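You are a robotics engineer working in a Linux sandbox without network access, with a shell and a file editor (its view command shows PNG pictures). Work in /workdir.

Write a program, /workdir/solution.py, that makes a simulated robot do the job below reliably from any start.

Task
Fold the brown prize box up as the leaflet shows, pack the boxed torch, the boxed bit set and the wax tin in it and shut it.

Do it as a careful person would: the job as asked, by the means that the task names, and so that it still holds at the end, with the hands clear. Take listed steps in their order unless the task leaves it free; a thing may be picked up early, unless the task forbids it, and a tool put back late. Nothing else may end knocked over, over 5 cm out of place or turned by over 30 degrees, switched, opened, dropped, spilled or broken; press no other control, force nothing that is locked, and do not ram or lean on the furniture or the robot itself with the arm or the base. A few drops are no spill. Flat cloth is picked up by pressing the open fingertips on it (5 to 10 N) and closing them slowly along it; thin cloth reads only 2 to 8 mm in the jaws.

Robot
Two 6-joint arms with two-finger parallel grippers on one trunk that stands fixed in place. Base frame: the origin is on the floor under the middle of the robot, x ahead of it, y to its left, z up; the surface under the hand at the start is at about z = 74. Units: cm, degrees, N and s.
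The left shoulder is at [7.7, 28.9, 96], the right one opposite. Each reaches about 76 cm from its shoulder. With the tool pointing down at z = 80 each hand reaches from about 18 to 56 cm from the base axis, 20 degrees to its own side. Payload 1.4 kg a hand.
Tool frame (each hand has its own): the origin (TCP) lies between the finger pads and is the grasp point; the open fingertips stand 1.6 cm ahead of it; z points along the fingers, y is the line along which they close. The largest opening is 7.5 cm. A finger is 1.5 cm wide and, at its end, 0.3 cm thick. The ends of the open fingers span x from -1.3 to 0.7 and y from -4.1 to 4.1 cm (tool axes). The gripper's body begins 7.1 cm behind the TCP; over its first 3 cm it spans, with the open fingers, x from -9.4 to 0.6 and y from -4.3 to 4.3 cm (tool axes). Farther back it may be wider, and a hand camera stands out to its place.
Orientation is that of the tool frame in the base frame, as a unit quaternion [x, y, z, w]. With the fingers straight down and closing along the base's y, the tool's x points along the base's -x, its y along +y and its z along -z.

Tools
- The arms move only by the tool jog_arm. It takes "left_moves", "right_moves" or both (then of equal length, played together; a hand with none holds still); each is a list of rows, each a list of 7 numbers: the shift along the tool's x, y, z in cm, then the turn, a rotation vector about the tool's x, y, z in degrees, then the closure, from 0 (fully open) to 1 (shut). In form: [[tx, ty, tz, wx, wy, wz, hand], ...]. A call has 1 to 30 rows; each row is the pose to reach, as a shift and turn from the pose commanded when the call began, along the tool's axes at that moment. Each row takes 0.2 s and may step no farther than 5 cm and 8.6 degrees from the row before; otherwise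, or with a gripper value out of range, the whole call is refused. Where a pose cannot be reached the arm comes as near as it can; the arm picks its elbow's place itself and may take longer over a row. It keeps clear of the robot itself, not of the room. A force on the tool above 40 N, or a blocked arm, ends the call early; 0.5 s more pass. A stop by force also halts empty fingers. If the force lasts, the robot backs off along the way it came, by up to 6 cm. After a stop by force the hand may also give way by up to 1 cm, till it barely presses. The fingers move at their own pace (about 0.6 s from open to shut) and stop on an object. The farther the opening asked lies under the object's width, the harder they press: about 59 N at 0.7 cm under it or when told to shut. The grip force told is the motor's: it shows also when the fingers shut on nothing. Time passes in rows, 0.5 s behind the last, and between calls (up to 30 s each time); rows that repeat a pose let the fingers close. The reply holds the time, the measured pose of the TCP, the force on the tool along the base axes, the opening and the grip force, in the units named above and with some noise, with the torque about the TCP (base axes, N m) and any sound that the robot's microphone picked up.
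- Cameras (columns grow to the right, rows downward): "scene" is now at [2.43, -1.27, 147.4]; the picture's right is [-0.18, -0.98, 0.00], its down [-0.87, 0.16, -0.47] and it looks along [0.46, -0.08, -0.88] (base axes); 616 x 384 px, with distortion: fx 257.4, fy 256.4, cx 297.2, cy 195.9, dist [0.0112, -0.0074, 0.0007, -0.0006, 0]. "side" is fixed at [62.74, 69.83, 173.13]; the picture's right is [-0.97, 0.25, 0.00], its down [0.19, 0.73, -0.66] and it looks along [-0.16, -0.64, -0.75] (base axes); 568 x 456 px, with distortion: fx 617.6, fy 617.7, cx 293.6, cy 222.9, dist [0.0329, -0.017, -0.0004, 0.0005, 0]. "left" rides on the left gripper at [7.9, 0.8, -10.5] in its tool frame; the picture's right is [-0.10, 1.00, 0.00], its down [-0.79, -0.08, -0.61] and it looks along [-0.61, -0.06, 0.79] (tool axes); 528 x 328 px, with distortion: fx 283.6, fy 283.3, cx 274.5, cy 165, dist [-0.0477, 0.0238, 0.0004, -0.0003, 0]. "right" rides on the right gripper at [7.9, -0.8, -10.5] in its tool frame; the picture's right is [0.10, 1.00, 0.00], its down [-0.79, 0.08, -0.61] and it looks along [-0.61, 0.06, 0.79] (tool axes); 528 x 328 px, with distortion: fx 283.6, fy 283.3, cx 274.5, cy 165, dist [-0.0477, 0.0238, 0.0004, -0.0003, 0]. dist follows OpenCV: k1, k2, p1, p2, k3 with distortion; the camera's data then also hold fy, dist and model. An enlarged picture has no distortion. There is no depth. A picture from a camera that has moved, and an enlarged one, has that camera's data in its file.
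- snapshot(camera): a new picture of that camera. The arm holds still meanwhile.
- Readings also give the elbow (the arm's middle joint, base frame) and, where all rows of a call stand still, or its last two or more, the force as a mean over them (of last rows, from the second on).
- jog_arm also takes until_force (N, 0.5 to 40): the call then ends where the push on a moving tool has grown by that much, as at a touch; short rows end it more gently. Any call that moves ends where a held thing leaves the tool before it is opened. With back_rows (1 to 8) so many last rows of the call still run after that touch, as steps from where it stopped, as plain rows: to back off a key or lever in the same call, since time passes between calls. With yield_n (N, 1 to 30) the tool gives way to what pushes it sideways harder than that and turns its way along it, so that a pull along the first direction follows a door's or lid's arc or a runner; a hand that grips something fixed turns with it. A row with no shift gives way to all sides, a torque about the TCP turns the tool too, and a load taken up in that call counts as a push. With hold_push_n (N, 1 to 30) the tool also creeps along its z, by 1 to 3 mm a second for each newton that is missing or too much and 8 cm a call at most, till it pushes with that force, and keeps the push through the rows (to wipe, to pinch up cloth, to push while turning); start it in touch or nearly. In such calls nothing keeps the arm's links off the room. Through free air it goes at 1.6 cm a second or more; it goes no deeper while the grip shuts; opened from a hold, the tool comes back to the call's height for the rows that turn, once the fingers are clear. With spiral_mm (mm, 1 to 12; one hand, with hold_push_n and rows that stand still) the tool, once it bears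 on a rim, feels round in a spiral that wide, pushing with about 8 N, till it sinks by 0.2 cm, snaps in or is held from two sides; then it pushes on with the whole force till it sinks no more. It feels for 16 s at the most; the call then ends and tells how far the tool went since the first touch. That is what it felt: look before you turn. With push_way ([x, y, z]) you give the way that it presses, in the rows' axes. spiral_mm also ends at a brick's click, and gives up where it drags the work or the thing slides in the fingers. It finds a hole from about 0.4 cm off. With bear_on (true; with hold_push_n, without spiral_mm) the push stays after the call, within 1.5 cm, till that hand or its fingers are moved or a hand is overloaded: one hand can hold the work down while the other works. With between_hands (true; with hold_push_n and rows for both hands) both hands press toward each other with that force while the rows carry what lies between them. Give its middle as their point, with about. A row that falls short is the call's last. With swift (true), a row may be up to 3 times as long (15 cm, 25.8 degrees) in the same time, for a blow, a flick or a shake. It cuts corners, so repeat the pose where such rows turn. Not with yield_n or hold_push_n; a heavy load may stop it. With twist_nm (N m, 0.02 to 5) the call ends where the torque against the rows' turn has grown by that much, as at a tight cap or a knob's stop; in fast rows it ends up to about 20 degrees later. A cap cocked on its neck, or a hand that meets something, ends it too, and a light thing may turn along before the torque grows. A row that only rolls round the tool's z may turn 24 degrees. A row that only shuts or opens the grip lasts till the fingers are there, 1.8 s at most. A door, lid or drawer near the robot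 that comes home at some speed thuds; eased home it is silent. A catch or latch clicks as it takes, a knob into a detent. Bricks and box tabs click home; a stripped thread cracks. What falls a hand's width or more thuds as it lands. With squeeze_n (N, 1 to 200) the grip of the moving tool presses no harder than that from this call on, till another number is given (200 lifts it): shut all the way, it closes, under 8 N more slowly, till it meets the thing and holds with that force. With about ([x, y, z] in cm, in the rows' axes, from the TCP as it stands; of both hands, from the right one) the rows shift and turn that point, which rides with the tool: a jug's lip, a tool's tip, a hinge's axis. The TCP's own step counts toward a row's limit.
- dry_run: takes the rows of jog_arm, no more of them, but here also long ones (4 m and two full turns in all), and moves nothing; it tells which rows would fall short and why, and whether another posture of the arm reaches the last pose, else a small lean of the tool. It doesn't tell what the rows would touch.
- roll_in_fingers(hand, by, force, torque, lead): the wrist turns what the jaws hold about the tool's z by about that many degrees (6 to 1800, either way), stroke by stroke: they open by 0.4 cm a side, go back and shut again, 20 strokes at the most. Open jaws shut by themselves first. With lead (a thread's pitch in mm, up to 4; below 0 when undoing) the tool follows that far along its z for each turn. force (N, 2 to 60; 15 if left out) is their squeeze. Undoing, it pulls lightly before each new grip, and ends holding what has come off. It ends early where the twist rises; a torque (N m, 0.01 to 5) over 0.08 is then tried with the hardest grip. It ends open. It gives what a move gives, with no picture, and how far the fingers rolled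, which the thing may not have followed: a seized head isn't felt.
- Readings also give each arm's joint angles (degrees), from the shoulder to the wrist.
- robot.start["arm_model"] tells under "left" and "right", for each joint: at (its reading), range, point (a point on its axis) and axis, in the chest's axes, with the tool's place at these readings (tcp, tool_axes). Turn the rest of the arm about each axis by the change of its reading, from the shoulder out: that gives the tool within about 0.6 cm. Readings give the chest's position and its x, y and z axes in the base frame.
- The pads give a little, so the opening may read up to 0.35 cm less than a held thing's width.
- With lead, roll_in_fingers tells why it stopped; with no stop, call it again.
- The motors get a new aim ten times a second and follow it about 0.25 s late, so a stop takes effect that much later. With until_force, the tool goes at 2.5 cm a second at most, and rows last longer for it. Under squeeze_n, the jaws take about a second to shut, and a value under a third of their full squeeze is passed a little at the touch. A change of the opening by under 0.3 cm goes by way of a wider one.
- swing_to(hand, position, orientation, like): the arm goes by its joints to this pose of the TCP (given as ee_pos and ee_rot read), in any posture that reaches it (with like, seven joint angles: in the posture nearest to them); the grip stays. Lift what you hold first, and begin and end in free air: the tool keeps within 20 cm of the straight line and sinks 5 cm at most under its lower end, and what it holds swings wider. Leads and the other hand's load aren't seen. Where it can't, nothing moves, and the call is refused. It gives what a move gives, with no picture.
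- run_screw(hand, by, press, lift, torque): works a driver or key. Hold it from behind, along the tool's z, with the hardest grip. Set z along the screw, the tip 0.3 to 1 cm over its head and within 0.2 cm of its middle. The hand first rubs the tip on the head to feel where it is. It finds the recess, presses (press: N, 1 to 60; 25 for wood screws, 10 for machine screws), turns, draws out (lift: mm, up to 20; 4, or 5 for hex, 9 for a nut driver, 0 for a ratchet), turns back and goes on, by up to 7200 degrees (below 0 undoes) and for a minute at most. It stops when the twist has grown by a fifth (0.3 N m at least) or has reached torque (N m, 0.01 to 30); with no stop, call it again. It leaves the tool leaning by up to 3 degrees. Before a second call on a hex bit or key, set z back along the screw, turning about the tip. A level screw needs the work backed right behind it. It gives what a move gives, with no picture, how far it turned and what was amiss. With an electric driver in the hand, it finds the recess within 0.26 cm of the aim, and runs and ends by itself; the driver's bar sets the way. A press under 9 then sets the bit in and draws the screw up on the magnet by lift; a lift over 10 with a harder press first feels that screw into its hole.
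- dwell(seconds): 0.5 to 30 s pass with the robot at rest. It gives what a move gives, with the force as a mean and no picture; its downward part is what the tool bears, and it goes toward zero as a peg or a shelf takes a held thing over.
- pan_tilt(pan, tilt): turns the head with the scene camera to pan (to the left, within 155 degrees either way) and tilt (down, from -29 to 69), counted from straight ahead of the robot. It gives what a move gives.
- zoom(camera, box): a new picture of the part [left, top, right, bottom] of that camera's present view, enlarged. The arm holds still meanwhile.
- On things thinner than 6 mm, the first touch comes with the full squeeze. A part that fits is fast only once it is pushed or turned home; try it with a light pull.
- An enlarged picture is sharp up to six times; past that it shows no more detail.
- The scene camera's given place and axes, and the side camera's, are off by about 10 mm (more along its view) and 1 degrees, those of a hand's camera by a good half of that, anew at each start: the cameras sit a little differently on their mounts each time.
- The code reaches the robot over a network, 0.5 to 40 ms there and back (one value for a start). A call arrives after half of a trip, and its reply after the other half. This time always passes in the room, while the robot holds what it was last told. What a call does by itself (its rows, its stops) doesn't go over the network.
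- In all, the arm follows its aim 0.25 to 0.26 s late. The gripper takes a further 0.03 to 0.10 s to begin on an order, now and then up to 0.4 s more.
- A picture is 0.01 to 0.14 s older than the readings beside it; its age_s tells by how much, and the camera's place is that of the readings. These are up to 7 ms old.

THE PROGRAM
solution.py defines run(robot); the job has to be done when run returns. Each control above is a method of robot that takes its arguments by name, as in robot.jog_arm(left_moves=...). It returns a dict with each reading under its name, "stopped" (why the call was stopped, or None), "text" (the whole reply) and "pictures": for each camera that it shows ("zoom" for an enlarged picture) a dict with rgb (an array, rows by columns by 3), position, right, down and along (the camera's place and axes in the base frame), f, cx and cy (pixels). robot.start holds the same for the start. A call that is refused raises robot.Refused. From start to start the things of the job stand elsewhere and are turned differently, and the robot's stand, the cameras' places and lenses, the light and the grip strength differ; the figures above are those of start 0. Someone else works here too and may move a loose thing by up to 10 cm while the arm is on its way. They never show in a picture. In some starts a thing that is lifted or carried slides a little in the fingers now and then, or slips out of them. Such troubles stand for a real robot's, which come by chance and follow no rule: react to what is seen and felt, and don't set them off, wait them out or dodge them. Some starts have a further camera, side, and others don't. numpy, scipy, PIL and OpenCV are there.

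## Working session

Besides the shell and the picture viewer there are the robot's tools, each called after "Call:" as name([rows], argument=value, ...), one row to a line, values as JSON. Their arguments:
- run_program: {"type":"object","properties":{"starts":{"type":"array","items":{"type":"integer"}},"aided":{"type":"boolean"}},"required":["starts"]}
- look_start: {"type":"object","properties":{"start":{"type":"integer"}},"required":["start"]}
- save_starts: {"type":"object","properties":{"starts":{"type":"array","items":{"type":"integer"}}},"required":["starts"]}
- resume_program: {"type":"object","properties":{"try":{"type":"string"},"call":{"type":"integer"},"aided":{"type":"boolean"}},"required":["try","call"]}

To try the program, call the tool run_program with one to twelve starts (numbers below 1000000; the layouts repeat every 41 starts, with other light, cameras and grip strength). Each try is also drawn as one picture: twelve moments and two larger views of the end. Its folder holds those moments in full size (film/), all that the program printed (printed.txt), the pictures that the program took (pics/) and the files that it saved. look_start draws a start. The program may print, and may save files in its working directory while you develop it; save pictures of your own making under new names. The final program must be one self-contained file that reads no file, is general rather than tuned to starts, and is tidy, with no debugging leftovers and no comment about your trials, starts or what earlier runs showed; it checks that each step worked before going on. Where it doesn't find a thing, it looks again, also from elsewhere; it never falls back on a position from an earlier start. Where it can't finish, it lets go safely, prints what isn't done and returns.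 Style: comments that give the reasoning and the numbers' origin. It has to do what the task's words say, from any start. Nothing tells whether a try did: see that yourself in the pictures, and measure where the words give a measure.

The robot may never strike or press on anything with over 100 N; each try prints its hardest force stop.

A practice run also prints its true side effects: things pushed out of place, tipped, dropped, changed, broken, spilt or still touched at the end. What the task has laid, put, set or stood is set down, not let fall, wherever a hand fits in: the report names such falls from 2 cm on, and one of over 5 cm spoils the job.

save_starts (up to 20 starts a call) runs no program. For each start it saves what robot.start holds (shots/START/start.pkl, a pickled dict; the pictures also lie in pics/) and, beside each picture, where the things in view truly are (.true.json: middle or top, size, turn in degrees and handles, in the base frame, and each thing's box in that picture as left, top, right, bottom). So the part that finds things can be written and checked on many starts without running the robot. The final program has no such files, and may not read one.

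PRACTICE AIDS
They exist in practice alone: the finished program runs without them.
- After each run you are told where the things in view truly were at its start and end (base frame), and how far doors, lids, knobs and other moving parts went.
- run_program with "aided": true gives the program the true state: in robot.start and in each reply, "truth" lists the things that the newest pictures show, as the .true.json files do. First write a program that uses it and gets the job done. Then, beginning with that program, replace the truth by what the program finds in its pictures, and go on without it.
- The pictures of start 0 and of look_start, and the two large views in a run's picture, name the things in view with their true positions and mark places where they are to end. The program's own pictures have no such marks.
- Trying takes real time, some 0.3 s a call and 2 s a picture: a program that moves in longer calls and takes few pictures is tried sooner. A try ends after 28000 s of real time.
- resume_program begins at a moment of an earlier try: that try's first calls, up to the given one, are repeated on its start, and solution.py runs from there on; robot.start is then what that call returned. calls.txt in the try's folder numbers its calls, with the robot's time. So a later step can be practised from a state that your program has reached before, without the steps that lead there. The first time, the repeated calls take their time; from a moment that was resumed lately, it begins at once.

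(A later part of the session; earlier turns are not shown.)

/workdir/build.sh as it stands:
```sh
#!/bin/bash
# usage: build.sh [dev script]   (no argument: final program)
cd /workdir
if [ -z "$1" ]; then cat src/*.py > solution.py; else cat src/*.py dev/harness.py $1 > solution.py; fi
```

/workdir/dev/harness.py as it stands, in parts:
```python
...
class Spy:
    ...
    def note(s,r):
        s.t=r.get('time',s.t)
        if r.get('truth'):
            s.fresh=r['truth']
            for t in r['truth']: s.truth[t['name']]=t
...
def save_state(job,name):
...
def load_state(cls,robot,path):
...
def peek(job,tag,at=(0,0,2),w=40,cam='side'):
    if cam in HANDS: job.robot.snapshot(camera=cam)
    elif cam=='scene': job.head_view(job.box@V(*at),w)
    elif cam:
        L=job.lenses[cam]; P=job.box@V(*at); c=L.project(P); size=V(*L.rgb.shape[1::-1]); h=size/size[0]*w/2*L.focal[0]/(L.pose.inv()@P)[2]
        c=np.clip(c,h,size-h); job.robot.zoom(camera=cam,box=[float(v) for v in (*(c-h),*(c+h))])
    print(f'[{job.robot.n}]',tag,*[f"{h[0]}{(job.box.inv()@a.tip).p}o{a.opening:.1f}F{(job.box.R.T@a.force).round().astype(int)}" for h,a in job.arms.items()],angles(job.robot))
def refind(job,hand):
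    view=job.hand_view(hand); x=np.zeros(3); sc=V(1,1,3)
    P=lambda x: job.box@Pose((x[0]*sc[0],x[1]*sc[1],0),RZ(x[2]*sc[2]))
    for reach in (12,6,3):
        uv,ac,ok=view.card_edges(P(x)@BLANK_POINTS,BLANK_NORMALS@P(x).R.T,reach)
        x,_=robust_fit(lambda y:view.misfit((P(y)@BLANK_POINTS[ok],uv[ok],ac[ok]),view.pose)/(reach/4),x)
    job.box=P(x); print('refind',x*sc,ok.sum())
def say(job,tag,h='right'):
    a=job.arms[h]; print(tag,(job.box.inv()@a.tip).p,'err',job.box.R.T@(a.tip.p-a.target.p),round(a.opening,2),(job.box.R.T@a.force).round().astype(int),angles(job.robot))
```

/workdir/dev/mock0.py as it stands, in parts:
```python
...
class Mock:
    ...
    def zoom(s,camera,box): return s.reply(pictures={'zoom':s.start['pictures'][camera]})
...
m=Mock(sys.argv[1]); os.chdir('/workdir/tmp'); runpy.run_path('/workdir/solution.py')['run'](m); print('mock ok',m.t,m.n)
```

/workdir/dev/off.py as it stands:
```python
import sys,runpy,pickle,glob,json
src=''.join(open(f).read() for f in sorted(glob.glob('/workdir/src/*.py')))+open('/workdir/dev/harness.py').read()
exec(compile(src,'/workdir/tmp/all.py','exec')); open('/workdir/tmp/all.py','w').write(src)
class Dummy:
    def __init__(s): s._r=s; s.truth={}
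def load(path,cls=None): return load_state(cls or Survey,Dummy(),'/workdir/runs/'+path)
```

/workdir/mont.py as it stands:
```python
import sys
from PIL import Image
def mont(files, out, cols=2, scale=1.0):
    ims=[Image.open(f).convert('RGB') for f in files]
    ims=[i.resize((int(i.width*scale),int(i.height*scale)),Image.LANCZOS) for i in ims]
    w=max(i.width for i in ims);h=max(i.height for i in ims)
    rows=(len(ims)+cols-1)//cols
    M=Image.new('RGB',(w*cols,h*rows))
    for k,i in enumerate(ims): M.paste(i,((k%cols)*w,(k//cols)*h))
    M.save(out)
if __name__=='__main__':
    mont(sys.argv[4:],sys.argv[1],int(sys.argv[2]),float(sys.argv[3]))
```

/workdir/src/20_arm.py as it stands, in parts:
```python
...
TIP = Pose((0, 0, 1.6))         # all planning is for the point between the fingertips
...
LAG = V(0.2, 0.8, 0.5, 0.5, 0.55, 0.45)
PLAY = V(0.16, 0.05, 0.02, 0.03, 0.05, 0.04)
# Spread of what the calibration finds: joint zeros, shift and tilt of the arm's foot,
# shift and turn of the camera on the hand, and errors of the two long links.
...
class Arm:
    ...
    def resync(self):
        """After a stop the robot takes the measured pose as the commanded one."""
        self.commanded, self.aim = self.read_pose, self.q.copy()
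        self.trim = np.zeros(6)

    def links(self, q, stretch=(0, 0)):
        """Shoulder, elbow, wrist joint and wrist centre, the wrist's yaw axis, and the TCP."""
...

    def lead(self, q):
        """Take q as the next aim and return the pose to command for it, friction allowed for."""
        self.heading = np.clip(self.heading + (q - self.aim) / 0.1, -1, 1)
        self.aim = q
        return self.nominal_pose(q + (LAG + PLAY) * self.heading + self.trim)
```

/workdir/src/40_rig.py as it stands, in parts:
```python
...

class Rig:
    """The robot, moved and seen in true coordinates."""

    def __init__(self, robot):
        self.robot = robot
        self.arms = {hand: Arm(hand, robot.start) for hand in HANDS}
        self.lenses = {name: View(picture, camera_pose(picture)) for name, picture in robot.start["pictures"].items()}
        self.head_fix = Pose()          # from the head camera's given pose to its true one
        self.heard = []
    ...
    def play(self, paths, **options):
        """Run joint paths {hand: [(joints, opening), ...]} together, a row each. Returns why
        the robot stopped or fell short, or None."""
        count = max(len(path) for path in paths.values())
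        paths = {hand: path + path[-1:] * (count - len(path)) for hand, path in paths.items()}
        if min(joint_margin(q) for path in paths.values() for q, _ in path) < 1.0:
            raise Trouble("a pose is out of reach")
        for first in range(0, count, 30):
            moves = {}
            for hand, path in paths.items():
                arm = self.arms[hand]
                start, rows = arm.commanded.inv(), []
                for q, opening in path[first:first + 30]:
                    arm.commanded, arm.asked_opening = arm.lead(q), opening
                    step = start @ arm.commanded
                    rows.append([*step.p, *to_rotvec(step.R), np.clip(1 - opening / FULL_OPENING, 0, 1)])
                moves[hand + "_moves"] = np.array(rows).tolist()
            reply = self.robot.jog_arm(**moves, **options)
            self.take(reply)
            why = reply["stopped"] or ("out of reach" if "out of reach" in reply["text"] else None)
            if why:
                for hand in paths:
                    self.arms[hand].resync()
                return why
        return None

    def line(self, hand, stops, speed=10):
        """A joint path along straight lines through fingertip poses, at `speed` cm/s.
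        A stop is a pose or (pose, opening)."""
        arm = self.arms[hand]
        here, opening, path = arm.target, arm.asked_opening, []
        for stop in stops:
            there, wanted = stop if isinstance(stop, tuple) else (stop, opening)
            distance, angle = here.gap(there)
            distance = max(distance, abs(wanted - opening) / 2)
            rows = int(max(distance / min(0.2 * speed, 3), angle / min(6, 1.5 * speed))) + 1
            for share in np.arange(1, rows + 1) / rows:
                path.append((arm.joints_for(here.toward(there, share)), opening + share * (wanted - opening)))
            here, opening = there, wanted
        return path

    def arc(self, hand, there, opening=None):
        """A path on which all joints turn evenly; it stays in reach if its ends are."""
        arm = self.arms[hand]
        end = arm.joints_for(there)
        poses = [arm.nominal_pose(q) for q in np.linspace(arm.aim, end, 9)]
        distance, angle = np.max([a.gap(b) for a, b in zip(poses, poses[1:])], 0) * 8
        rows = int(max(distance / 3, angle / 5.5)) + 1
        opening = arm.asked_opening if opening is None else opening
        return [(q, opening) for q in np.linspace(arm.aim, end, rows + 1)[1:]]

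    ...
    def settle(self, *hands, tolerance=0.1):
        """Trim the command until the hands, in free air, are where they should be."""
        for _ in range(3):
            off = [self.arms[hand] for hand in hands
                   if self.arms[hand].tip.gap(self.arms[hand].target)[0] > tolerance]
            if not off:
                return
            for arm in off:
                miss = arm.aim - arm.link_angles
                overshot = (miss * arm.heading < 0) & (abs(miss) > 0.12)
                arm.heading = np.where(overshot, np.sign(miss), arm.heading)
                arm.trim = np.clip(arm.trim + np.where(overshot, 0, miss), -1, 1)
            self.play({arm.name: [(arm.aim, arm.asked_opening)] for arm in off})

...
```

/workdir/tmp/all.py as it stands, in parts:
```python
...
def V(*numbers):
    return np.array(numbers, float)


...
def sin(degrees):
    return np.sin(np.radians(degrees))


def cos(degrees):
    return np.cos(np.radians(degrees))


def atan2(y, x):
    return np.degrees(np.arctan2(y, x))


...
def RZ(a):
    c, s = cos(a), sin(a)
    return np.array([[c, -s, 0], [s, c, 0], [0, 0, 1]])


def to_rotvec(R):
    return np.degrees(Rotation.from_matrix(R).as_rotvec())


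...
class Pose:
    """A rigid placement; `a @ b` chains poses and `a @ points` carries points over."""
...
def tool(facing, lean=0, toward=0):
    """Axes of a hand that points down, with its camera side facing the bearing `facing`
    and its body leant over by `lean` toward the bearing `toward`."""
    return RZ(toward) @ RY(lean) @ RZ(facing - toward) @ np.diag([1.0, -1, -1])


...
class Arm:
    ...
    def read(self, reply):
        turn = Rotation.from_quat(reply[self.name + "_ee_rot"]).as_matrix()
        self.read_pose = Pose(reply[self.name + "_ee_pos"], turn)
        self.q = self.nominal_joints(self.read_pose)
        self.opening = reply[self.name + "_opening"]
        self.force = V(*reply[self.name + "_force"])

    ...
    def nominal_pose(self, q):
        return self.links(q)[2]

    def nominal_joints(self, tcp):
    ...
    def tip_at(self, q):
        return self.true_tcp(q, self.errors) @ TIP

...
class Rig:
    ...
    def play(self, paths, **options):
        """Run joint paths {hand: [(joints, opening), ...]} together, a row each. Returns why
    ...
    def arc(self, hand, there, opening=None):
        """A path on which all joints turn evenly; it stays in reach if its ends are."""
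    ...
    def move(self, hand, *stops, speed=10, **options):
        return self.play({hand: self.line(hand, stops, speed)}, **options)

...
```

Call:
resume_program(try="runs/010_start16", call=58, aided=true)

```text
start 16: the program crashed; ended at 134 s after 17 calls; force stops 0; side effects: prize is still touched; picture: runs/014_start16/film.png
truly, at the start (base frame, cm): brown prize box middle [40.1, -11.9, 74.1], turned -177.0 degrees; boxed torch middle [54.6, 19.0, 75.3], turned -179.0 degrees; brown prize box inside top [40.1, -12.1, 74.3], turned -177.0 degrees; boxed bit set middle [30.2, 15.0, 75.0], turned -155.0 degrees; wax tin middle [40.4, 21.6, 75.0], turned 174.0 degrees; brown prize box right side middle [29.4, -12.4, 74.1], turned to 0.0 degrees (shut 90.0, open 0.0); brown prize box right front ear middle [29.0, -2.5, 74.1], turned to -0.0 degrees (shut 90.0, open 0.0); brown prize box right back ear middle [29.8, -22.0, 74.1], turned to 0.0 degrees (shut 90.0, open 0.0); brown prize box front wall middle [39.7, -2.2, 74.1], turned to -0.0 degrees (shut 90.0, open 0.0); steel ball middle [37.3, 32.0, 75.9], turned -90.0 degrees; brown prize box wall top middle [39.5, 0.2, 74.1], turned to 0.0 degrees (shut 90.0, open 0.0); brown prize box inner wall middle [39.4, 2.5, 74.1], turned to 0.0 degrees (shut 90.0, open 0.0); steel ball middle [37.3, 36.0, 75.9], turned -90.0 degrees; brown prize box back wall middle [40.5, -21.6, 74.1], turned to -0.0 degrees (shut 90.0, open 0.0); teal cell middle [41.5, 33.8, 75.7], turned -90.0 degrees; thumb nut middle [30.2, 39.5, 74.6], turned -90.0 degrees
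truly, at the end (base frame, cm): brown prize box middle [40.1, -12.0, 74.1], turned -177.0 degrees; boxed torch middle [54.6, 19.0, 75.3], turned -179.0 degrees; brown prize box inside top [40.1, -12.1, 74.3], turned -177.0 degrees; boxed bit set middle [30.2, 15.0, 75.0], turned -155.0 degrees; wax tin middle [40.4, 21.6, 75.0], turned 174.0 degrees; brown prize box right side middle [29.4, -12.4, 74.2], turned to 0.2 degrees (shut 90.0, open 0.0); brown prize box right front ear middle [29.0, -2.6, 74.2], turned to 0.0 degrees (shut 90.0, open 0.0); brown prize box right back ear middle [29.9, -22.1, 74.2], turned to 0.0 degrees (shut 90.0, open 0.0); brown prize box front wall middle [39.7, -2.2, 74.2], turned to 0.0 degrees (shut 90.0, open 0.0); brown prize box back wall middle [40.6, -21.7, 74.2], turned to 0.0 degrees (shut 90.0, open 0.0); brown prize box wall top middle [39.6, 0.2, 74.2], turned to -0.0 degrees (shut 90.0, open 0.0); brown prize box inner wall middle [39.5, 2.5, 74.2], turned to -0.0 degrees (shut 90.0, open 0.0); brown prize box left side middle [50.8, -11.5, 74.2], turned to 0.0 degrees (shut 90.0, open 0.0); brown prize box right lid wing middle [31.3, -31.6, 74.2], turned to 0.0 degrees (shut 90.0, open 0.0); brown prize box lid middle [41.0, -30.9, 74.2], turned to -0.0 degrees (shut 90.0, open 0.0); brown prize box left front ear middle [50.4, -1.6, 74.2], turned to 0.0 degrees (shut 90.0, open 0.0)
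truly, parts that move: brown prize box right side turns from 90 (shut) to 0 (open) degrees: 0 at the start, 0 to 0.2 on the way, 0.2 at the end; brown prize box right front ear turns from 90 (shut) to 0 (open) degrees: -0 at the start, -0 to -0 on the way, 0 at the end; brown prize box right back ear turns from 90 (shut) to 0 (open) degrees: 0 at the start, 0 to 0 on the way, 0 at the end; brown prize box front wall turns from 90 (shut) to 0 (open) degrees: -0 at the start, -0 to -0 on the way, 0 at the end; brown prize box wall top turns from 90 (shut) to 0 (open) degrees: 0 at the start, 0 to 0 on the way, -0 at the end; brown prize box inner wall turns from 90 (shut) to 0 (open) degrees: 0 at the start, 0 to 0 on the way, -0 at the end; brown prize box back wall turns from 90 (shut) to 0 (open) degrees: -0 at the start, -0 to 0.1 on the way, 0 at the end; brown prize box right lid wing turns from 90 (shut) to 0 (open) degrees: 0 at the start, 0 to 0 on the way, 0 at the end
refind [ 0.07 -0.04 -0.06] 94
hover [-9.36  0.12  0.98] err [0.08 0.12 0.09] 7.5 [ 3  2 -2]  box[40.1, -11.9, 74.1] -177.0 0
down [-9.53 -0.08 -0.01] err [-0.08 -0.08  0.1 ] 7.5 [0 1 2]  box[40.1, -11.9, 74.1] -177.0 0
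close [-9.46 -0.01 -0.04] err [-0.01 -0.01  0.07] 6.51 [2 0 0]  box[40.1, -11.9, 74.1] -177.0 0
a8 [-9.48  0.15  0.25] err [0.01 0.15 0.08] 6.3 [-4 -1  2]  box[40.1, -11.9, 74.1] -177.0 0
a16 [-9.44  0.22  0.6 ] err [0.06 0.22 0.15] 6.11 [-4 -2  1]  box[40.1, -11.9, 74.1] -177.0 0
[71]  l[-8.35 45.9  23.38]o7.5F[2 1 1] r[-9.44  0.22  0.6 ]o6.1F[-4 -2  1]  box[40.1, -11.9, 74.1] -177.0 0
a30 [-9.36  0.11  1.09] err [0.07 0.11 0.19] 5.71 [-5 -2  2]  box[40.1, -11.9, 74.1] -177.0 0
a45 [-9.34  0.17  1.57] err [-0.11  0.17  0.25] 5.3 [-5 -2  2]  box[40.1, -12.0, 74.1] -177.0 0
a60 [-8.94  0.19  1.94] err [0.   0.19 0.31] 4.78 [-6 -3  2]  box[40.1, -12.0, 74.1] -177.0 0
[75]  l[-8.35 45.91 23.38]o7.5F[1 0 1] r[-8.94  0.19  1.94]o4.8F[-6 -3  2]  box[40.1, -12.0, 74.1] -177.0 0
Traceback (most recent call last):
  File "solution.py", line 709, in run
    job.move('right',job.arms['right'].target.shifted(V(0,0,6))); say(job,'rel')
    ~~~~~~~~^^^^^^^^^^^^^^^^^^^^^^^^^^^^^^^^^^^^^^^^^^^^^^^^^^^^
  File "solution.py", line 507, in move
    return self.play({hand: self.line(hand, stops, speed)}, **options)
           ~~~~~~~~~^^^^^^^^^^^^^^^^^^^^^^^^^^^^^^^^^^^^^^^^^^^^^^^^^^
  File "solution.py", line 461, in play
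    raise Trouble("a pose is out of reach")
<run_path>.Trouble: a pose is out of reach
```

```bash
cd /workdir && cat > last.sh <<'E'
#!/bin/bash
# last.sh N cols scale : montage of the last N pictures of the newest run
cd /workdir; r=$(ls -d runs/* | tail -1); python mont.py tmp/m.png ${2:-2} ${3:-1} $(ls $r/pics/*.png | tail -${1:-4})
E
chmod +x last.sh; ./last.sh 4
```

```text
(no output)
```

View /workdir/tmp/m.png

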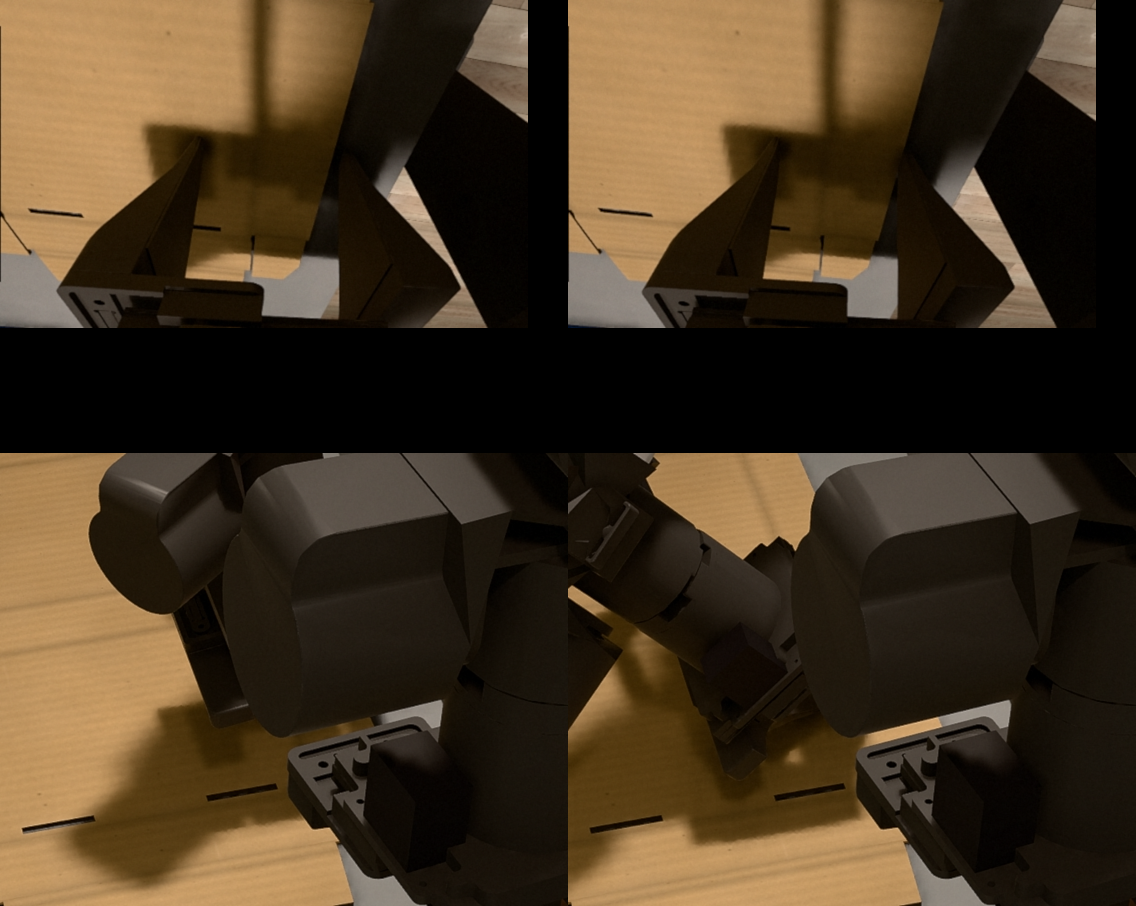

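```bash
cd /workdir && cat dev/e3.py | sed -n 25,48p; python -c "
import pickle
L=pickle.load(open('runs/009_start16/log.pkl','rb'))
print(type(L),len(L)); e=L[3] if isinstance(L,list) else L
print({k:(type(v).__name__, list(v)[:20] if isinstance(v,dict) else '') for k,v in e.items()} if isinstance(e,dict) else [type(x) for x in e])"
```

```text
        p0,R0=g.cmd[h]; rows=[[*(R0.T@(V(*p)+(V(*q)-V(*p))*k/29-p0)),*rotvec(R0.T@R),1] for k in range(30)]
        t=robot.dry_run(**{h+'_moves':rows})['text']
        if 'row ' in t and 'short' in t:
            k=int(t.split('row ')[1].replace(',',' ').split()[0])-1; x=V(*p)+(V(*q)-V(*p))*k/29
            print('limit',x.round(1),'wrist',(x-R@V(4.4,0,16.63)).round(1),t[t.find('('):][:70])
        else: print(t)
    for R in (tool(-90),tool(-90,30,180),tool(180),tool(-45)):
        reach('right',(36,-22,77),R,(16,-22,77))
    print('left at',g.cmd['left'][0].round(1))
    p=g.cmd['left'][0]
    for R in (tool(180),tool(180,30,-90),tool(-90,10,-90)):
        reach('right',p+V(0,-14,0),R,p+V(0,0.5,0))
    through('left',[(-2,4,1.5),(-2,4,-0.6)],RL)
    through('right',[(-14,-3,2),(-14,-3,-0.4)],RR); look('down')
    through('right',[(-12.4,-3,-0.3)],RR,0.4); look('in')
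    arc=lambda a,r=3.8:(-8.66-r*np.cos(np.radians(a)),-3,min(2,-0.2+4.1*np.sin(np.radians(a))))
    through('right',[arc(a) for a in range(5,31,5)],RR); look('30')
    through('right',[arc(a) for a in range(35,61,5)],RR); look('60')
    through('right',[(-13.5,-3,2)],RR); look('free')
    for x in (-9.3,-8,-7,-5.5):
        through('right',[(x,-3,2)],RR); look('push')
        through('right',[(-13.5,-3,2)],RR); look('free')
    for t in (3,10,30):
        g.r=robot.dwell(seconds=t); look('wait')
<class 'list'> 172
{'kind': ('str', ''), 'cmd': ('dict', ['left', 'right']), 'r': ('dict', ['stopped', 'text', '2.51 times; it has an f, cx and cy of its own', 'truth', 'pictures']), 'cam': ('str', '')}
```

```bash
cd /workdir && cat > tmp/b.py <<'E'
exec(open('/workdir/dev/off.py').read())
job=load('013_start16/ck_a.pkl')
def jac(arm,q):
    P=arm.nominal_pose(q); J=[]
    for e in np.eye(6):
        Q=arm.nominal_pose(q+0.01*e); J.append(np.r_[(Q.p-P.p)/100/np.radians(0.01),to_rotvec(Q.R@P.R.T)/0.01])
    return np.array(J)
for s in (16,2,7):
  L=pickle.load(open(f'runs/009_start{s}/log.pkl','rb'))
  for h,arm in job.arms.items():
    D=[];T=[]
    for e in L:
        r=e['r']
        if h+'_torque' not in r: continue
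        arm.read(r); D.append(arm.nominal_joints(Pose(*e['cmd'][h]))-arm.q); T.append(-jac(arm,arm.q)@np.r_[arm.force,r[h+'_torque']])
    D=np.array(D);T=np.array(T)
    print(s,h,'K Nm/deg',np.array([np.polyfit(D[:,j],T[:,j],1)[0] for j in range(6)]).round(3).tolist(),'corr',np.array([np.corrcoef(D[:,j],T[:,j])[0,1] for j in range(6)]),'T',abs(T).mean(0))
E
python tmp/b.py
```

```text
16 left K Nm/deg [0.783, -0.175, 1.432, -0.809, 0.019, 0.088] corr [ 0.39 -0.26  0.63 -0.43  0.06  0.29] T [0.28 0.31 1.   0.73 0.13 0.08]
16 right K Nm/deg [0.457, -0.191, 2.032, -0.204, 0.053, 0.05] corr [ 0.24 -0.31  0.8  -0.13  0.18  0.19] T [0.22 0.27 0.87 0.64 0.1  0.07]
2 left K Nm/deg [0.013, -0.041, 0.103, -0.077, -0.006, 0.004] corr [ 0.16 -0.27  0.45 -0.39 -0.2   0.09] T [0.26 0.28 0.81 0.6  0.12 0.06]
2 right K Nm/deg [0.004, -0.041, 0.005, 0.005, 0.007, 0.001] corr [ 0.04 -0.18  0.03  0.03  0.12  0.03] T [0.26 0.27 0.81 0.58 0.11 0.07]
7 left K Nm/deg [1.136, -0.273, 2.174, -1.041, 0.066, 0.064] corr [ 0.35 -0.31  0.8  -0.49  0.18  0.27] T [0.29 0.34 1.1  0.84 0.12 0.1 ]
7 right K Nm/deg [0.889, -0.142, 1.874, 0.092, 0.012, 0.063] corr [ 0.41 -0.18  0.74  0.07  0.04  0.23] T [0.27 0.3  0.83 0.62 0.1  0.07]
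```

```bash
cd /workdir && cat > dev/x.py <<'E'
def run(robot):
    robot=Spy(robot); job=load_state(Survey,robot,'/workdir/runs/010_start16/ck_cal.pkl')
    B=lambda x,y,z,*a: job.box@Pose((x,y,z),tool(*a))
    job.play({'left':job.arc('left',job.arms['left'].tip_at(V(40,-25,115,70,0,0)))})
    y=0
    def P(a,b,dz=0):
        a,b=V(*a),V(*b); m=(a+b)/2; lean=atan2(a[1]-b[1],a[0]-b[0])
        return B(m[0],y,m[1]+dz,-90,lean,180),np.linalg.norm(a-b)
    job.play({'right':job.arc('right',*P((-5.6,0.3),(-13.1,0.1),6))}); refind(job,'right')
    job.move('right',P((-5.6,0.3),(-13.1,0.1),0.7)); say(job,'hover')
    job.move('right',P((-5.6,0.3),(-13.1,0.1),-0.9),speed=2); say(job,'down'); robot.zoom(camera='right',box=[180,90,380,214])
    job.move('right',P((-6.6,0.3),(-12.7,0.25),-0.9),speed=0.5); say(job,'close'); robot.zoom(camera='right',box=[180,90,380,214])
    def arcp(t): return P((-6.6-t/40,0.3),(-8.66-4.04*cos(t),0.25+4.04*sin(t)),-0.9)
    last=0
    for a in (8,16,30,45):
        job.move('right',*[arcp(b) for b in np.linspace(last,a,4)[1:]],speed=2); last=a; say(job,f'a{a}')
        if a in(16,45): robot.zoom(camera='right',box=[180,90,380,214])
    job.move('right',B(-9,0,7,-90)); say(job,'rel')
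    robot.dwell(seconds=10); peek(job,'10s',at=(-8,0,2),w=30)
    save_state(job,'a')
    log=[]; a=job.arms['right']
    for x,y,o in ((-3,-4,(-150,)),(4,2,(-60,25,-150))):
        job.play({'right':job.arc('right',B(x,y,7,*o),0)})
        job.move('right',B(x,y,0.6,*o))
        for d in [(0,0,0.3),(0,0,0),(0,0,-0.5),(0,0,-1),(0,0,-1.8),(0.8,0,-1.8),(0,0.8,-1.8),(-0.8,0,-1.8),(0,-0.8,-1.8),(0,0,-1.8),(0,0,-1),(0,0,0)]:
            job.move('right',B(x+d[0],y+d[1],d[2],*o),speed=3); log.append((a.q,a.nominal_joints(a.commanded),a.force,robot.last['right_torque'])); say(job,d)
        job.move('right',B(x,y,7,*o))
    pickle.dump(log,open('log.pkl','wb'))
E
sed -i "s/        s.t=r.get('time',s.t)/        s.t=r.get('time',s.t); s.last=r/" dev/harness.py
./build.sh dev/x.py && python dev/mock0.py 16 | tail -1
```

```text
mock ok 50.19999999999998 47
```

Call:
resume_program(try="runs/010_start16", call=58, aided=true)

```text
start 16: the program ran to its end; ended at 179 s after 48 calls; force stops 0; side effects: none; picture: runs/015_start16/film.png
truly, at the start (base frame, cm): brown prize box middle [40.1, -11.9, 74.1], turned -177.0 degrees; boxed torch middle [54.6, 19.0, 75.3], turned -179.0 degrees; brown prize box inside top [40.1, -12.1, 74.3], turned -177.0 degrees; boxed bit set middle [30.2, 15.0, 75.0], turned -155.0 degrees; wax tin middle [40.4, 21.6, 75.0], turned 174.0 degrees; brown prize box right side middle [29.4, -12.4, 74.1], turned to 0.0 degrees (shut 90.0, open 0.0); brown prize box right front ear middle [29.0, -2.5, 74.1], turned to -0.0 degrees (shut 90.0, open 0.0); brown prize box right back ear middle [29.8, -22.0, 74.1], turned to 0.0 degrees (shut 90.0, open 0.0); brown prize box front wall middle [39.7, -2.2, 74.1],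 turned to -0.0 degrees (shut 90.0, open 0.0); steel ball middle [37.3, 32.0, 75.9], turned -90.0 degrees; brown prize box wall top middle [39.5, 0.2, 74.1], turned to 0.0 degrees (shut 90.0, open 0.0); brown prize box inner wall middle [39.4, 2.5, 74.1], turned to 0.0 degrees (shut 90.0, open 0.0); steel ball middle [37.3, 36.0, 75.9], turned -90.0 degrees; brown prize box back wall middle [40.5, -21.6, 74.1], turned to -0.0 degrees (shut 90.0, open 0.0); teal cell middle [41.5, 33.8, 75.7], turned -90.0 degrees; thumb nut middle [30.2, 39.5, 74.6], turned -90.0 degrees
truly, at the end (base frame, cm): brown prize box middle [41.6, -11.1, 74.2], turned -177.0 degrees; boxed torch middle [54.6, 19.0, 75.3], turned -179.0 degrees; brown prize box inside top [41.6, -11.3, 74.3], turned -177.0 degrees; boxed bit set middle [30.2, 15.0, 75.0], turned -155.0 degrees; wax tin middle [40.4, 21.6, 75.0], turned 174.0 degrees; brown prize box left side middle [52.3, -10.5, 74.2], turned to 0.1 degrees (shut 90.0, open 0.0); brown prize box front wall middle [41.1, -1.4, 74.2], turned to 0.0 degrees (shut 90.0, open 0.0); brown prize box back wall middle [42.1, -20.8, 74.1], turned to -0.0 degrees (shut 90.0, open 0.0); brown prize box wall top middle [40.9, 1.0, 74.2], turned to -0.0 degrees (shut 90.0, open 0.0); brown prize box right side middle [30.9, -11.7, 74.2], turned to 0.5 degrees (shut 90.0, open 0.0); brown prize box left front ear middle [51.7, -0.6, 74.2], turned to 0.0 degrees (shut 90.0, open 0.0); brown prize box left back ear middle [52.8, -20.1, 74.2], turned to 0.1 degrees (shut 90.0, open 0.0); brown prize box inner wall middle [40.8, 3.4, 74.2], turned to -0.0 degrees (shut 90.0, open 0.0); brown prize box right front ear middle [30.4, -1.8, 74.2], turned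 to -0.0 degrees (shut 90.0, open 0.0); brown prize box right back ear middle [31.5, -21.3, 74.2], turned to 0.0 degrees (shut 90.0, open 0.0); brown prize box lid middle [42.6, -30.0, 74.1], turned to 0.0 degrees (shut 90.0, open 0.0)
truly, parts that move: brown prize box right side turns from 90 (shut) to 0 (open) degrees: 0 at the start, 0 to 0.5 on the way, 0.5 at the end; brown prize box right front ear turns from 90 (shut) to 0 (open) degrees: -0 at the start, -0 to -0 on the way, -0 at the end; brown prize box right back ear turns from 90 (shut) to 0 (open) degrees: 0 at the start, 0 to 0 on the way, 0 at the end; brown prize box front wall turns from 90 (shut) to 0 (open) degrees: -0 at the start, -0 to -0 on the way, 0 at the end; brown prize box wall top turns from 90 (shut) to 0 (open) degrees: 0 at the start, 0 to 0 on the way, -0 at the end; brown prize box inner wall turns from 90 (shut) to 0 (open) degrees: 0 at the start, 0 to 0 on the way, -0 at the end; brown prize box back wall turns from 90 (shut) to 0 (open) degrees: -0 at the start, -0 to 0.1 on the way, -0 at the end; brown prize box right lid wing turns from 90 (shut) to 0 (open) degrees: 0 at the start, 0 to 0 on the way, 0 at the end
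 5  3 -1]  box[40.0, -11.9, 74.1] -177.0 0
== checkpoint a call 76 t 145.6
(0, 0, 0.3) [-3.03 -4.19  0.25] err [-0.03 -0.19 -0.05] 0.0 [-2 -1  3]  box[40.0, -11.9, 74.1] -177.0 0
(0, 0, 0) [-3.05 -4.1   0.06] err [-0.05 -0.1   0.06] 0.0 [-2  0  5]  box[40.0, -11.9, 74.1] -177.0 0
(0, 0, -0.5) [-3.03 -4.14  0.03] err [-0.03 -0.14  0.53] 0.0 [1 1 7]  box[40.0, -11.9, 74.1] -177.0 0
(0, 0, -1) [-3.01 -4.15  0.03] err [-0.01 -0.15  1.03] 0.0 [ 0 -1  9]  box[40.0, -11.9, 74.1] -177.0 0
(0, 0, -1.8) [-3.04 -4.13 -0.04] err [-0.04 -0.13  1.76] 0.0 [-2 -1 14]  box[40.0, -11.9, 74.1] -177.0 0
(0.8, 0, -1.8) [-2.98 -4.17 -0.03] err [-0.78 -0.17  1.77] 0.0 [-7  0 12]  box[40.0, -11.9, 74.1] -177.0 0
(0, 0.8, -1.8) [-3.04 -4.01 -0.  ] err [-0.04 -0.81  1.8 ] 0.0 [ 5 -1  8]  box[40.0, -11.9, 74.1] -177.0 0
(-0.8, 0, -1.8) [-3.1 -4.  -0. ] err [0.7 0.  1.8] 0.0 [7 2 8]  box[40.0, -11.9, 74.1] -177.0 0
(0, -0.8, -1.8) [-3.   -4.23 -0.04] err [0.   0.57 1.76] 0.0 [-7  1 12]  box[40.0, -11.9, 74.1] -177.0 0
(0, 0, -1.8) [-3.01 -4.13 -0.01] err [-0.01 -0.13  1.79] 0.0 [-6 -4 10]  box[40.0, -11.9, 74.1] -177.0 0
(0, 0, -1) [-3.01 -4.1   0.06] err [-0.01 -0.1   1.06] 0.0 [-1 -2  3]  box[40.0, -11.9, 74.1] -177.0 0
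(0, 0, 0) [-3.05 -4.14  0.12] err [-0.05 -0.14  0.12] 0.0 [-3  0  0]  box[40.0, -11.9, 74.1] -177.0 0
(0, 0, 0.3) [3.9  1.82 0.27] err [-0.1  -0.18 -0.03] 0.0 [-1 -1  4]  box[40.0, -11.9, 74.1] -177.0 0
(0, 0, 0) [3.99 1.84 0.18] err [-0.01 -0.16  0.18] 0.0 [0 0 5]  box[40.0, -11.9, 74.1] -177.0 0
(0, 0, -0.5) [4.28 2.03 0.17] err [0.28 0.03 0.67] 0.0 [-1 -1  6]  box[40.3, -11.7, 74.1] -177.0 0
(0, 0, -1) [4.57 2.16 0.12] err [0.57 0.16 1.12] 0.0 [-3 -2  8]  box[40.6, -11.6, 74.1] -177.0 0
(0, 0, -1.8) [5.17 2.38 0.04] err [1.17 0.38 1.84] 0.0 [-7 -3 12]  box[41.1, -11.4, 74.1] -178.0 0
(0.8, 0, -1.8) [6.11 2.8  0.07] err [1.3  0.8  1.87] 0.0 [-7 -1 10]  box[42.0, -11.0, 74.1] -178.0 0
(0, 0.8, -1.8) [5.87 3.09 0.15] err [1.87 0.29 1.95] 0.0 [4 1 0]  box[41.9, -10.9, 74.1] -177.0 0
(-0.8, 0, -1.8) [5.52 3.05 0.17] err [2.32 1.05 1.97] 0.0 [4 3 0]  box[41.6, -10.9, 74.1] -177.0 0
(0, -0.8, -1.8) [5.73 2.84 0.11] err [1.73 1.64 1.9 ] 0.0 [-5  2  7]  box[41.8, -11.0, 74.1] -177.0 0
(0, 0, -1.8) [5.71 2.91 0.08] err [1.71 0.91 1.88] 0.0 [-5 -4  8]  box[41.8, -11.0, 74.1] -177.0 0
(0, 0, -1) [5.7  2.91 0.22] err [1.7  0.91 1.22] 0.0 [ 3  1 -3]  box[41.8, -11.0, 74.1] -177.0 0
(0, 0, 0) [4.65 2.2  0.29] err [0.65 0.2  0.29] 0.0 [ 4  1 -4]  box[41.6, -11.1, 74.2] -177.0 0
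```

```bash
cd /workdir && head -11 runs/015_start16/printed.txt | cut -c1-120; ./last.sh 5 2 0.8; cat > tmp/b.py <<'E'
exec(open('/workdir/dev/off.py').read())
job=load('013_start16/ck_a.pkl')
def jac(arm,q):
    P=arm.nominal_pose(q); J=[]
    for e in np.eye(6):
        Q=arm.nominal_pose(q+0.01*e); J.append(np.r_[(Q.p-P.p)/100/np.radians(0.01),to_rotvec(Q.R@P.R.T)/0.01])
    return np.array(J)
L=pickle.load(open(f'runs/015_start16/log.pkl','rb')); arm=job.arms['right']
D=np.array([c-q for q,c,f,t in L]); T=np.array([-jac(arm,q)@np.r_[f,t] for q,c,f,t in L])
print(np.c_[D,T][:12])
print('K Nm/deg',np.array([np.polyfit(D[:,j],T[:,j],1)[0] for j in range(6)]).round(3).tolist(),'corr',np.array([np.corrcoef(D[:,j],T[:,j])[0,1] for j in range(6)]))
E
python tmp/b.py
```

```text
refind [ 0.06 -0.11 -0.16] 102
hover [-9.5  -0.2   0.85] err [-0.15 -0.2  -0.05] 7.5 [-1  0  3]  box[40.1, -11.9, 74.1] -177.0 0
down [-9.44 -0.12 -0.06] err [-0.09 -0.13  0.64] 7.49 [-1  0  8]  box[40.1, -11.9, 74.1] -177.0 0
close [-9.47 -0.05 -0.03] err [ 0.17 -0.05  0.6 ] 6.06 [-4 -3  6]  box[40.3, -11.9, 74.1] -178.0 0
a8 [-9.43  0.05  0.25] err [0.29 0.05 0.59] 5.84 [-5 -1  5]  box[40.3, -11.9, 74.1] -178.0 0
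a16 [-9.42  0.04  0.52] err [0.35 0.04 0.59] 5.63 [-4 -1  5]  box[40.2, -11.9, 74.1] -178.0 0
a30 [-9.41  0.09  1.1 ] err [0.34 0.09 0.71] 5.22 [-4 -1  5]  box[40.1, -11.9, 74.1] -177.0 0
a45 [-9.23  0.13  1.54] err [0.39 0.13 0.74] 4.67 [-7 -2  5]  box[40.0, -11.9, 74.1] -177.0 0
rel [-9.02  0.03  6.89] err [-0.02  0.03 -0.11] 4.67 [ 5  3 -1]  box[40.0, -11.9, 74.1] -177.0 0
[75] 10s l[-16.42  53.28  25.2 ]o7.5F[2 1 2] r[-9.02  0.03  6.89]o4.7F[ 5  3 -1]  box[40.0, -11.9, 74.1] -177.0 0
== checkpoint a call 76 t 145.6
[[ 0.09  0.88  0.19 -0.28 -0.39  0.35  0.04  0.37 -0.68 -0.88  0.03  0.04]
 [-0.04  1.02  0.26 -0.48 -0.39  0.21 -0.26  1.2   0.02 -0.63 -0.2   0.02]
 [ 0.04  1.7   0.41 -1.3  -0.39  0.28 -0.34  2.36  1.49  0.01 -0.19  0.  ]
 [ 0.08  2.41  0.59 -2.19 -0.39  0.31  0.12  2.78  1.14 -0.54  0.04  0.04]
 [ 0.05  3.53  0.69 -3.41 -0.39  0.25 -0.04  4.    1.26 -1.1  -0.09 -0.03]
 [-0.43  3.2  -0.18 -3.96 -0.43 -0.85 -0.97  2.71 -0.67 -1.97 -0.33 -0.2 ]
 [ 0.86  1.53  1.22 -4.58  0.62  0.68  0.93  3.19  2.81  0.64  0.43  0.21]
 [-0.28  1.71  1.52 -2.95  0.57 -0.6   0.07  3.72  3.99  1.32  0.22  0.03]
 [-0.6   3.08  0.59 -2.85 -1.35 -1.04 -1.07  2.51 -0.78 -1.97 -0.48 -0.33]
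 [ 0.44  3.19  0.31 -3.11 -0.51  0.39  0.35  2.09 -0.98 -1.91  0.1   0.11]
 [ 0.38  0.48  0.2  -1.88 -0.49  0.32  0.48  0.7  -0.   -0.36  0.19  0.11]
 [ 0.38 -0.89 -0.08 -0.34 -0.51  0.32 -0.17 -0.35 -0.88 -0.49 -0.14 -0.03]]
K Nm/deg [1.208, 0.874, 2.169, 0.179, 0.122, 0.166] corr [0.89 0.88 0.83 0.47 0.37 0.74]
```

View /workdir/tmp/m.png

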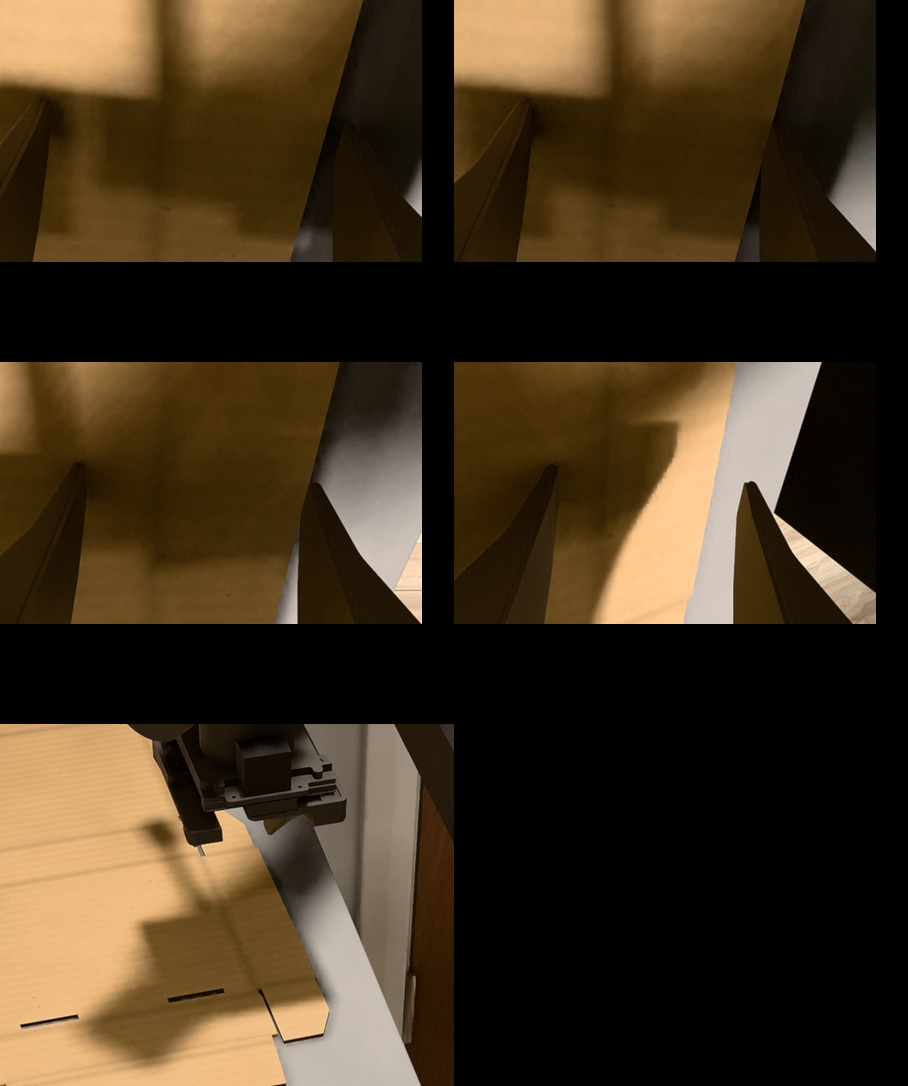

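```bash
cd /workdir && python - <<'E'
import re
s=open('src/20_arm.py').read()
s=s.replace("""# Spread of what""","""# Torque per degree that a joint is held off its command (N m, from pressing on the table).
STIFFNESS = np.radians([80, 80, 80, 10, 10, 10])
# Spread of what""")
s=s.replace("""        self.trim = np.zeros(6)
""","""        self.trim, self.push = np.zeros(6), np.zeros(6)
""")
s=s[:s.index("    def lead(self, q):")]+'''    def levers(self, q):
        """Joint torques (N m) per unit of force (N) and of torque (N cm) at the fingertips."""
        joints, yaw_axis, tcp = self.links(q + self.errors[:6])
        across = RZ(q[0])[:, 1]
        axes = np.array([V(0, 0, 1), across, across, across, yaw_axis, tcp.R[:, 2]])
        origins = np.vstack([self.foot, joints, joints[3]])
        return np.c_[np.cross(axes, tcp @ TIP.p - origins), axes] / 100

    @property
    def felt(self):
        """The force that the fingertips exert, from how far the joints are held off their command.
        The soft wrist tells its sideways part to about half a newton."""
        held_off = self.nominal_joints(self.commanded) - self.q
        return np.linalg.lstsq(self.levers(self.q)[:, :3] / (STIFFNESS * LAG)[:, None], held_off / LAG, rcond=None)[0]

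    def lead(self, q, push):
        """Take q as the next aim and return the pose to command for it, with friction allowed
        for and so that the fingertips exert `push` (force and torque) there."""
        self.heading = np.clip(self.heading + (q - self.aim) / 0.1, -1, 1)
        self.aim, self.push = q, push
        return self.nominal_pose(q + (LAG + PLAY) * self.heading + self.trim + self.levers(q) @ push / STIFFNESS)
'''
open('src/20_arm.py','w').write(s)
s=open('src/40_rig.py').read()
s=s.replace('''class Rig:''','''def stop(pose, opening=None, force=(0, 0, 0), at=None):
    """A place on a path: fingertip pose, opening, and the force to exert at the point `at`."""
    arm = np.zeros(3) if at is None else at - pose.p
    return pose, opening, np.r_[force, np.cross(arm, force)]


class Rig:''')
s=s.replace("for q, _ in path) < 1.0","for q, *_ in path) < 1.0")
s=s.replace("[(joints, opening), ...]","[(joints, opening, push), ...]")
s=s.replace("for q, opening in path[first","for q, opening, push in path[first").replace("arm.lead(q)","arm.lead(q, push)")
s=s.replace('''        A stop is a pose or (pose, opening)."""''','''        Bare poses will do as stops."""''')
s=s.replace('''        here, opening, path = arm.target, arm.asked_opening, []
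        for stop in stops:
            there, wanted = stop if isinstance(stop, tuple) else (stop, opening)
''','''        here, opening, push, path = arm.target, arm.asked_opening, arm.push, []
        for place in stops:
            there, wanted, load = stop(place) if isinstance(place, Pose) else place
            wanted = opening if wanted is None else wanted
''')
s=s.replace("angle / min(6, 1.5 * speed))) + 1","angle / min(6, 1.5 * speed), abs(load - push)[:3].max() / 3)) + 1")
s=s.replace('''opening + share * (wanted - opening)))
            here, opening = there, wanted''','''opening + share * (wanted - opening),
                             push + share * (load - push)))
            here, opening, push = there, wanted, load''')
s=s.replace("return [(q, opening) for q","return [(q, opening, np.zeros(6)) for q").replace("[(arm.aim, arm.asked_opening)]","[(arm.aim, arm.asked_opening, arm.push)]")
open('src/40_rig.py','w').write(s)
s=open('dev/harness.py').read()
s=s.replace("round(a.opening,2),(job.box.R.T@a.force).round().astype(int)","round(a.opening,2),'F',(job.box.R.T@a.felt).round(1)")
open('dev/harness.py','w').write(s)
E
cat > dev/x.py <<'E'
def run(robot):
    robot=Spy(robot); job=load_state(Survey,robot,'/workdir/runs/010_start16/ck_cal.pkl')
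    for a in job.arms.values(): a.push=np.zeros(6)
    a=job.arms['right']; a.errors[8]+=0.15
    B=lambda x,y,z,*a: job.box@Pose((x,y,z),tool(*a))
    job.play({'left':job.arc('left',job.arms['left'].tip_at(V(40,-25,115,70,0,0)))})
    y=0
    def P(a,b,dz=0,F=0,shut=False):
        a,b=V(*a),V(*b); m=(a+b)/2; lean=atan2(a[1]-b[1],a[0]-b[0])
        return stop(B(m[0],y,m[1]+dz,-90,lean,180),0 if shut else np.linalg.norm(a-b),V(0,0,-F),job.box@V(a[0],y,0))
    Z=lambda: robot.zoom(camera='right',box=[290,115,380,171])
    job.play({'right':job.arc('right',*P((-5.6,0.3),(-13.0,0.0),6)[:2])}); refind(job,'right')
    job.move('right',P((-5.6,0.3),(-13.0,0.0),0.7)); say(job,'hover')
    job.move('right',P((-5.6,0.3),(-13.0,0.0)),P((-5.6,0.3),(-13.0,0.0),0,3),speed=2); say(job,'down')
    job.move('right',P((-5.9,0.3),(-12.7,0.0),0,3),speed=1); say(job,'close'); Z()
    job.move('right',P((-5.9,0.3),(-12.7,0.05),0,18),speed=1); say(job,'press')
    a.asked_opening=0
    job.move('right',*[P((-5.9,0.3),(-12.7,0.05),0,18,True)]*3,squeeze_n=10); say(job,'squeeze'); Z()
    def arcp(t): return P((-5.9,0.3),(-8.66-4.04*cos(t),0.05+4.04*sin(t)),0,18,True)
    last=0
    for t in (3,6,16,30,45):
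        job.move('right',*[arcp(b) for b in np.linspace(last,t,4)[1:]],speed=2); last=t; say(job,f'a{t}')
        if t in(6,45): Z()
    job.move('right',stop(a.target,7.5))
    job.move('right',B(-9,0,7,-90)); say(job,'rel')
    robot.dwell(seconds=10); peek(job,'10s',at=(-8,0,2),w=30)
    save_state(job,'a')
E
./build.sh dev/x.py && python dev/mock0.py 16 | tail -1
```

```text
mock ok 21.6 21
```

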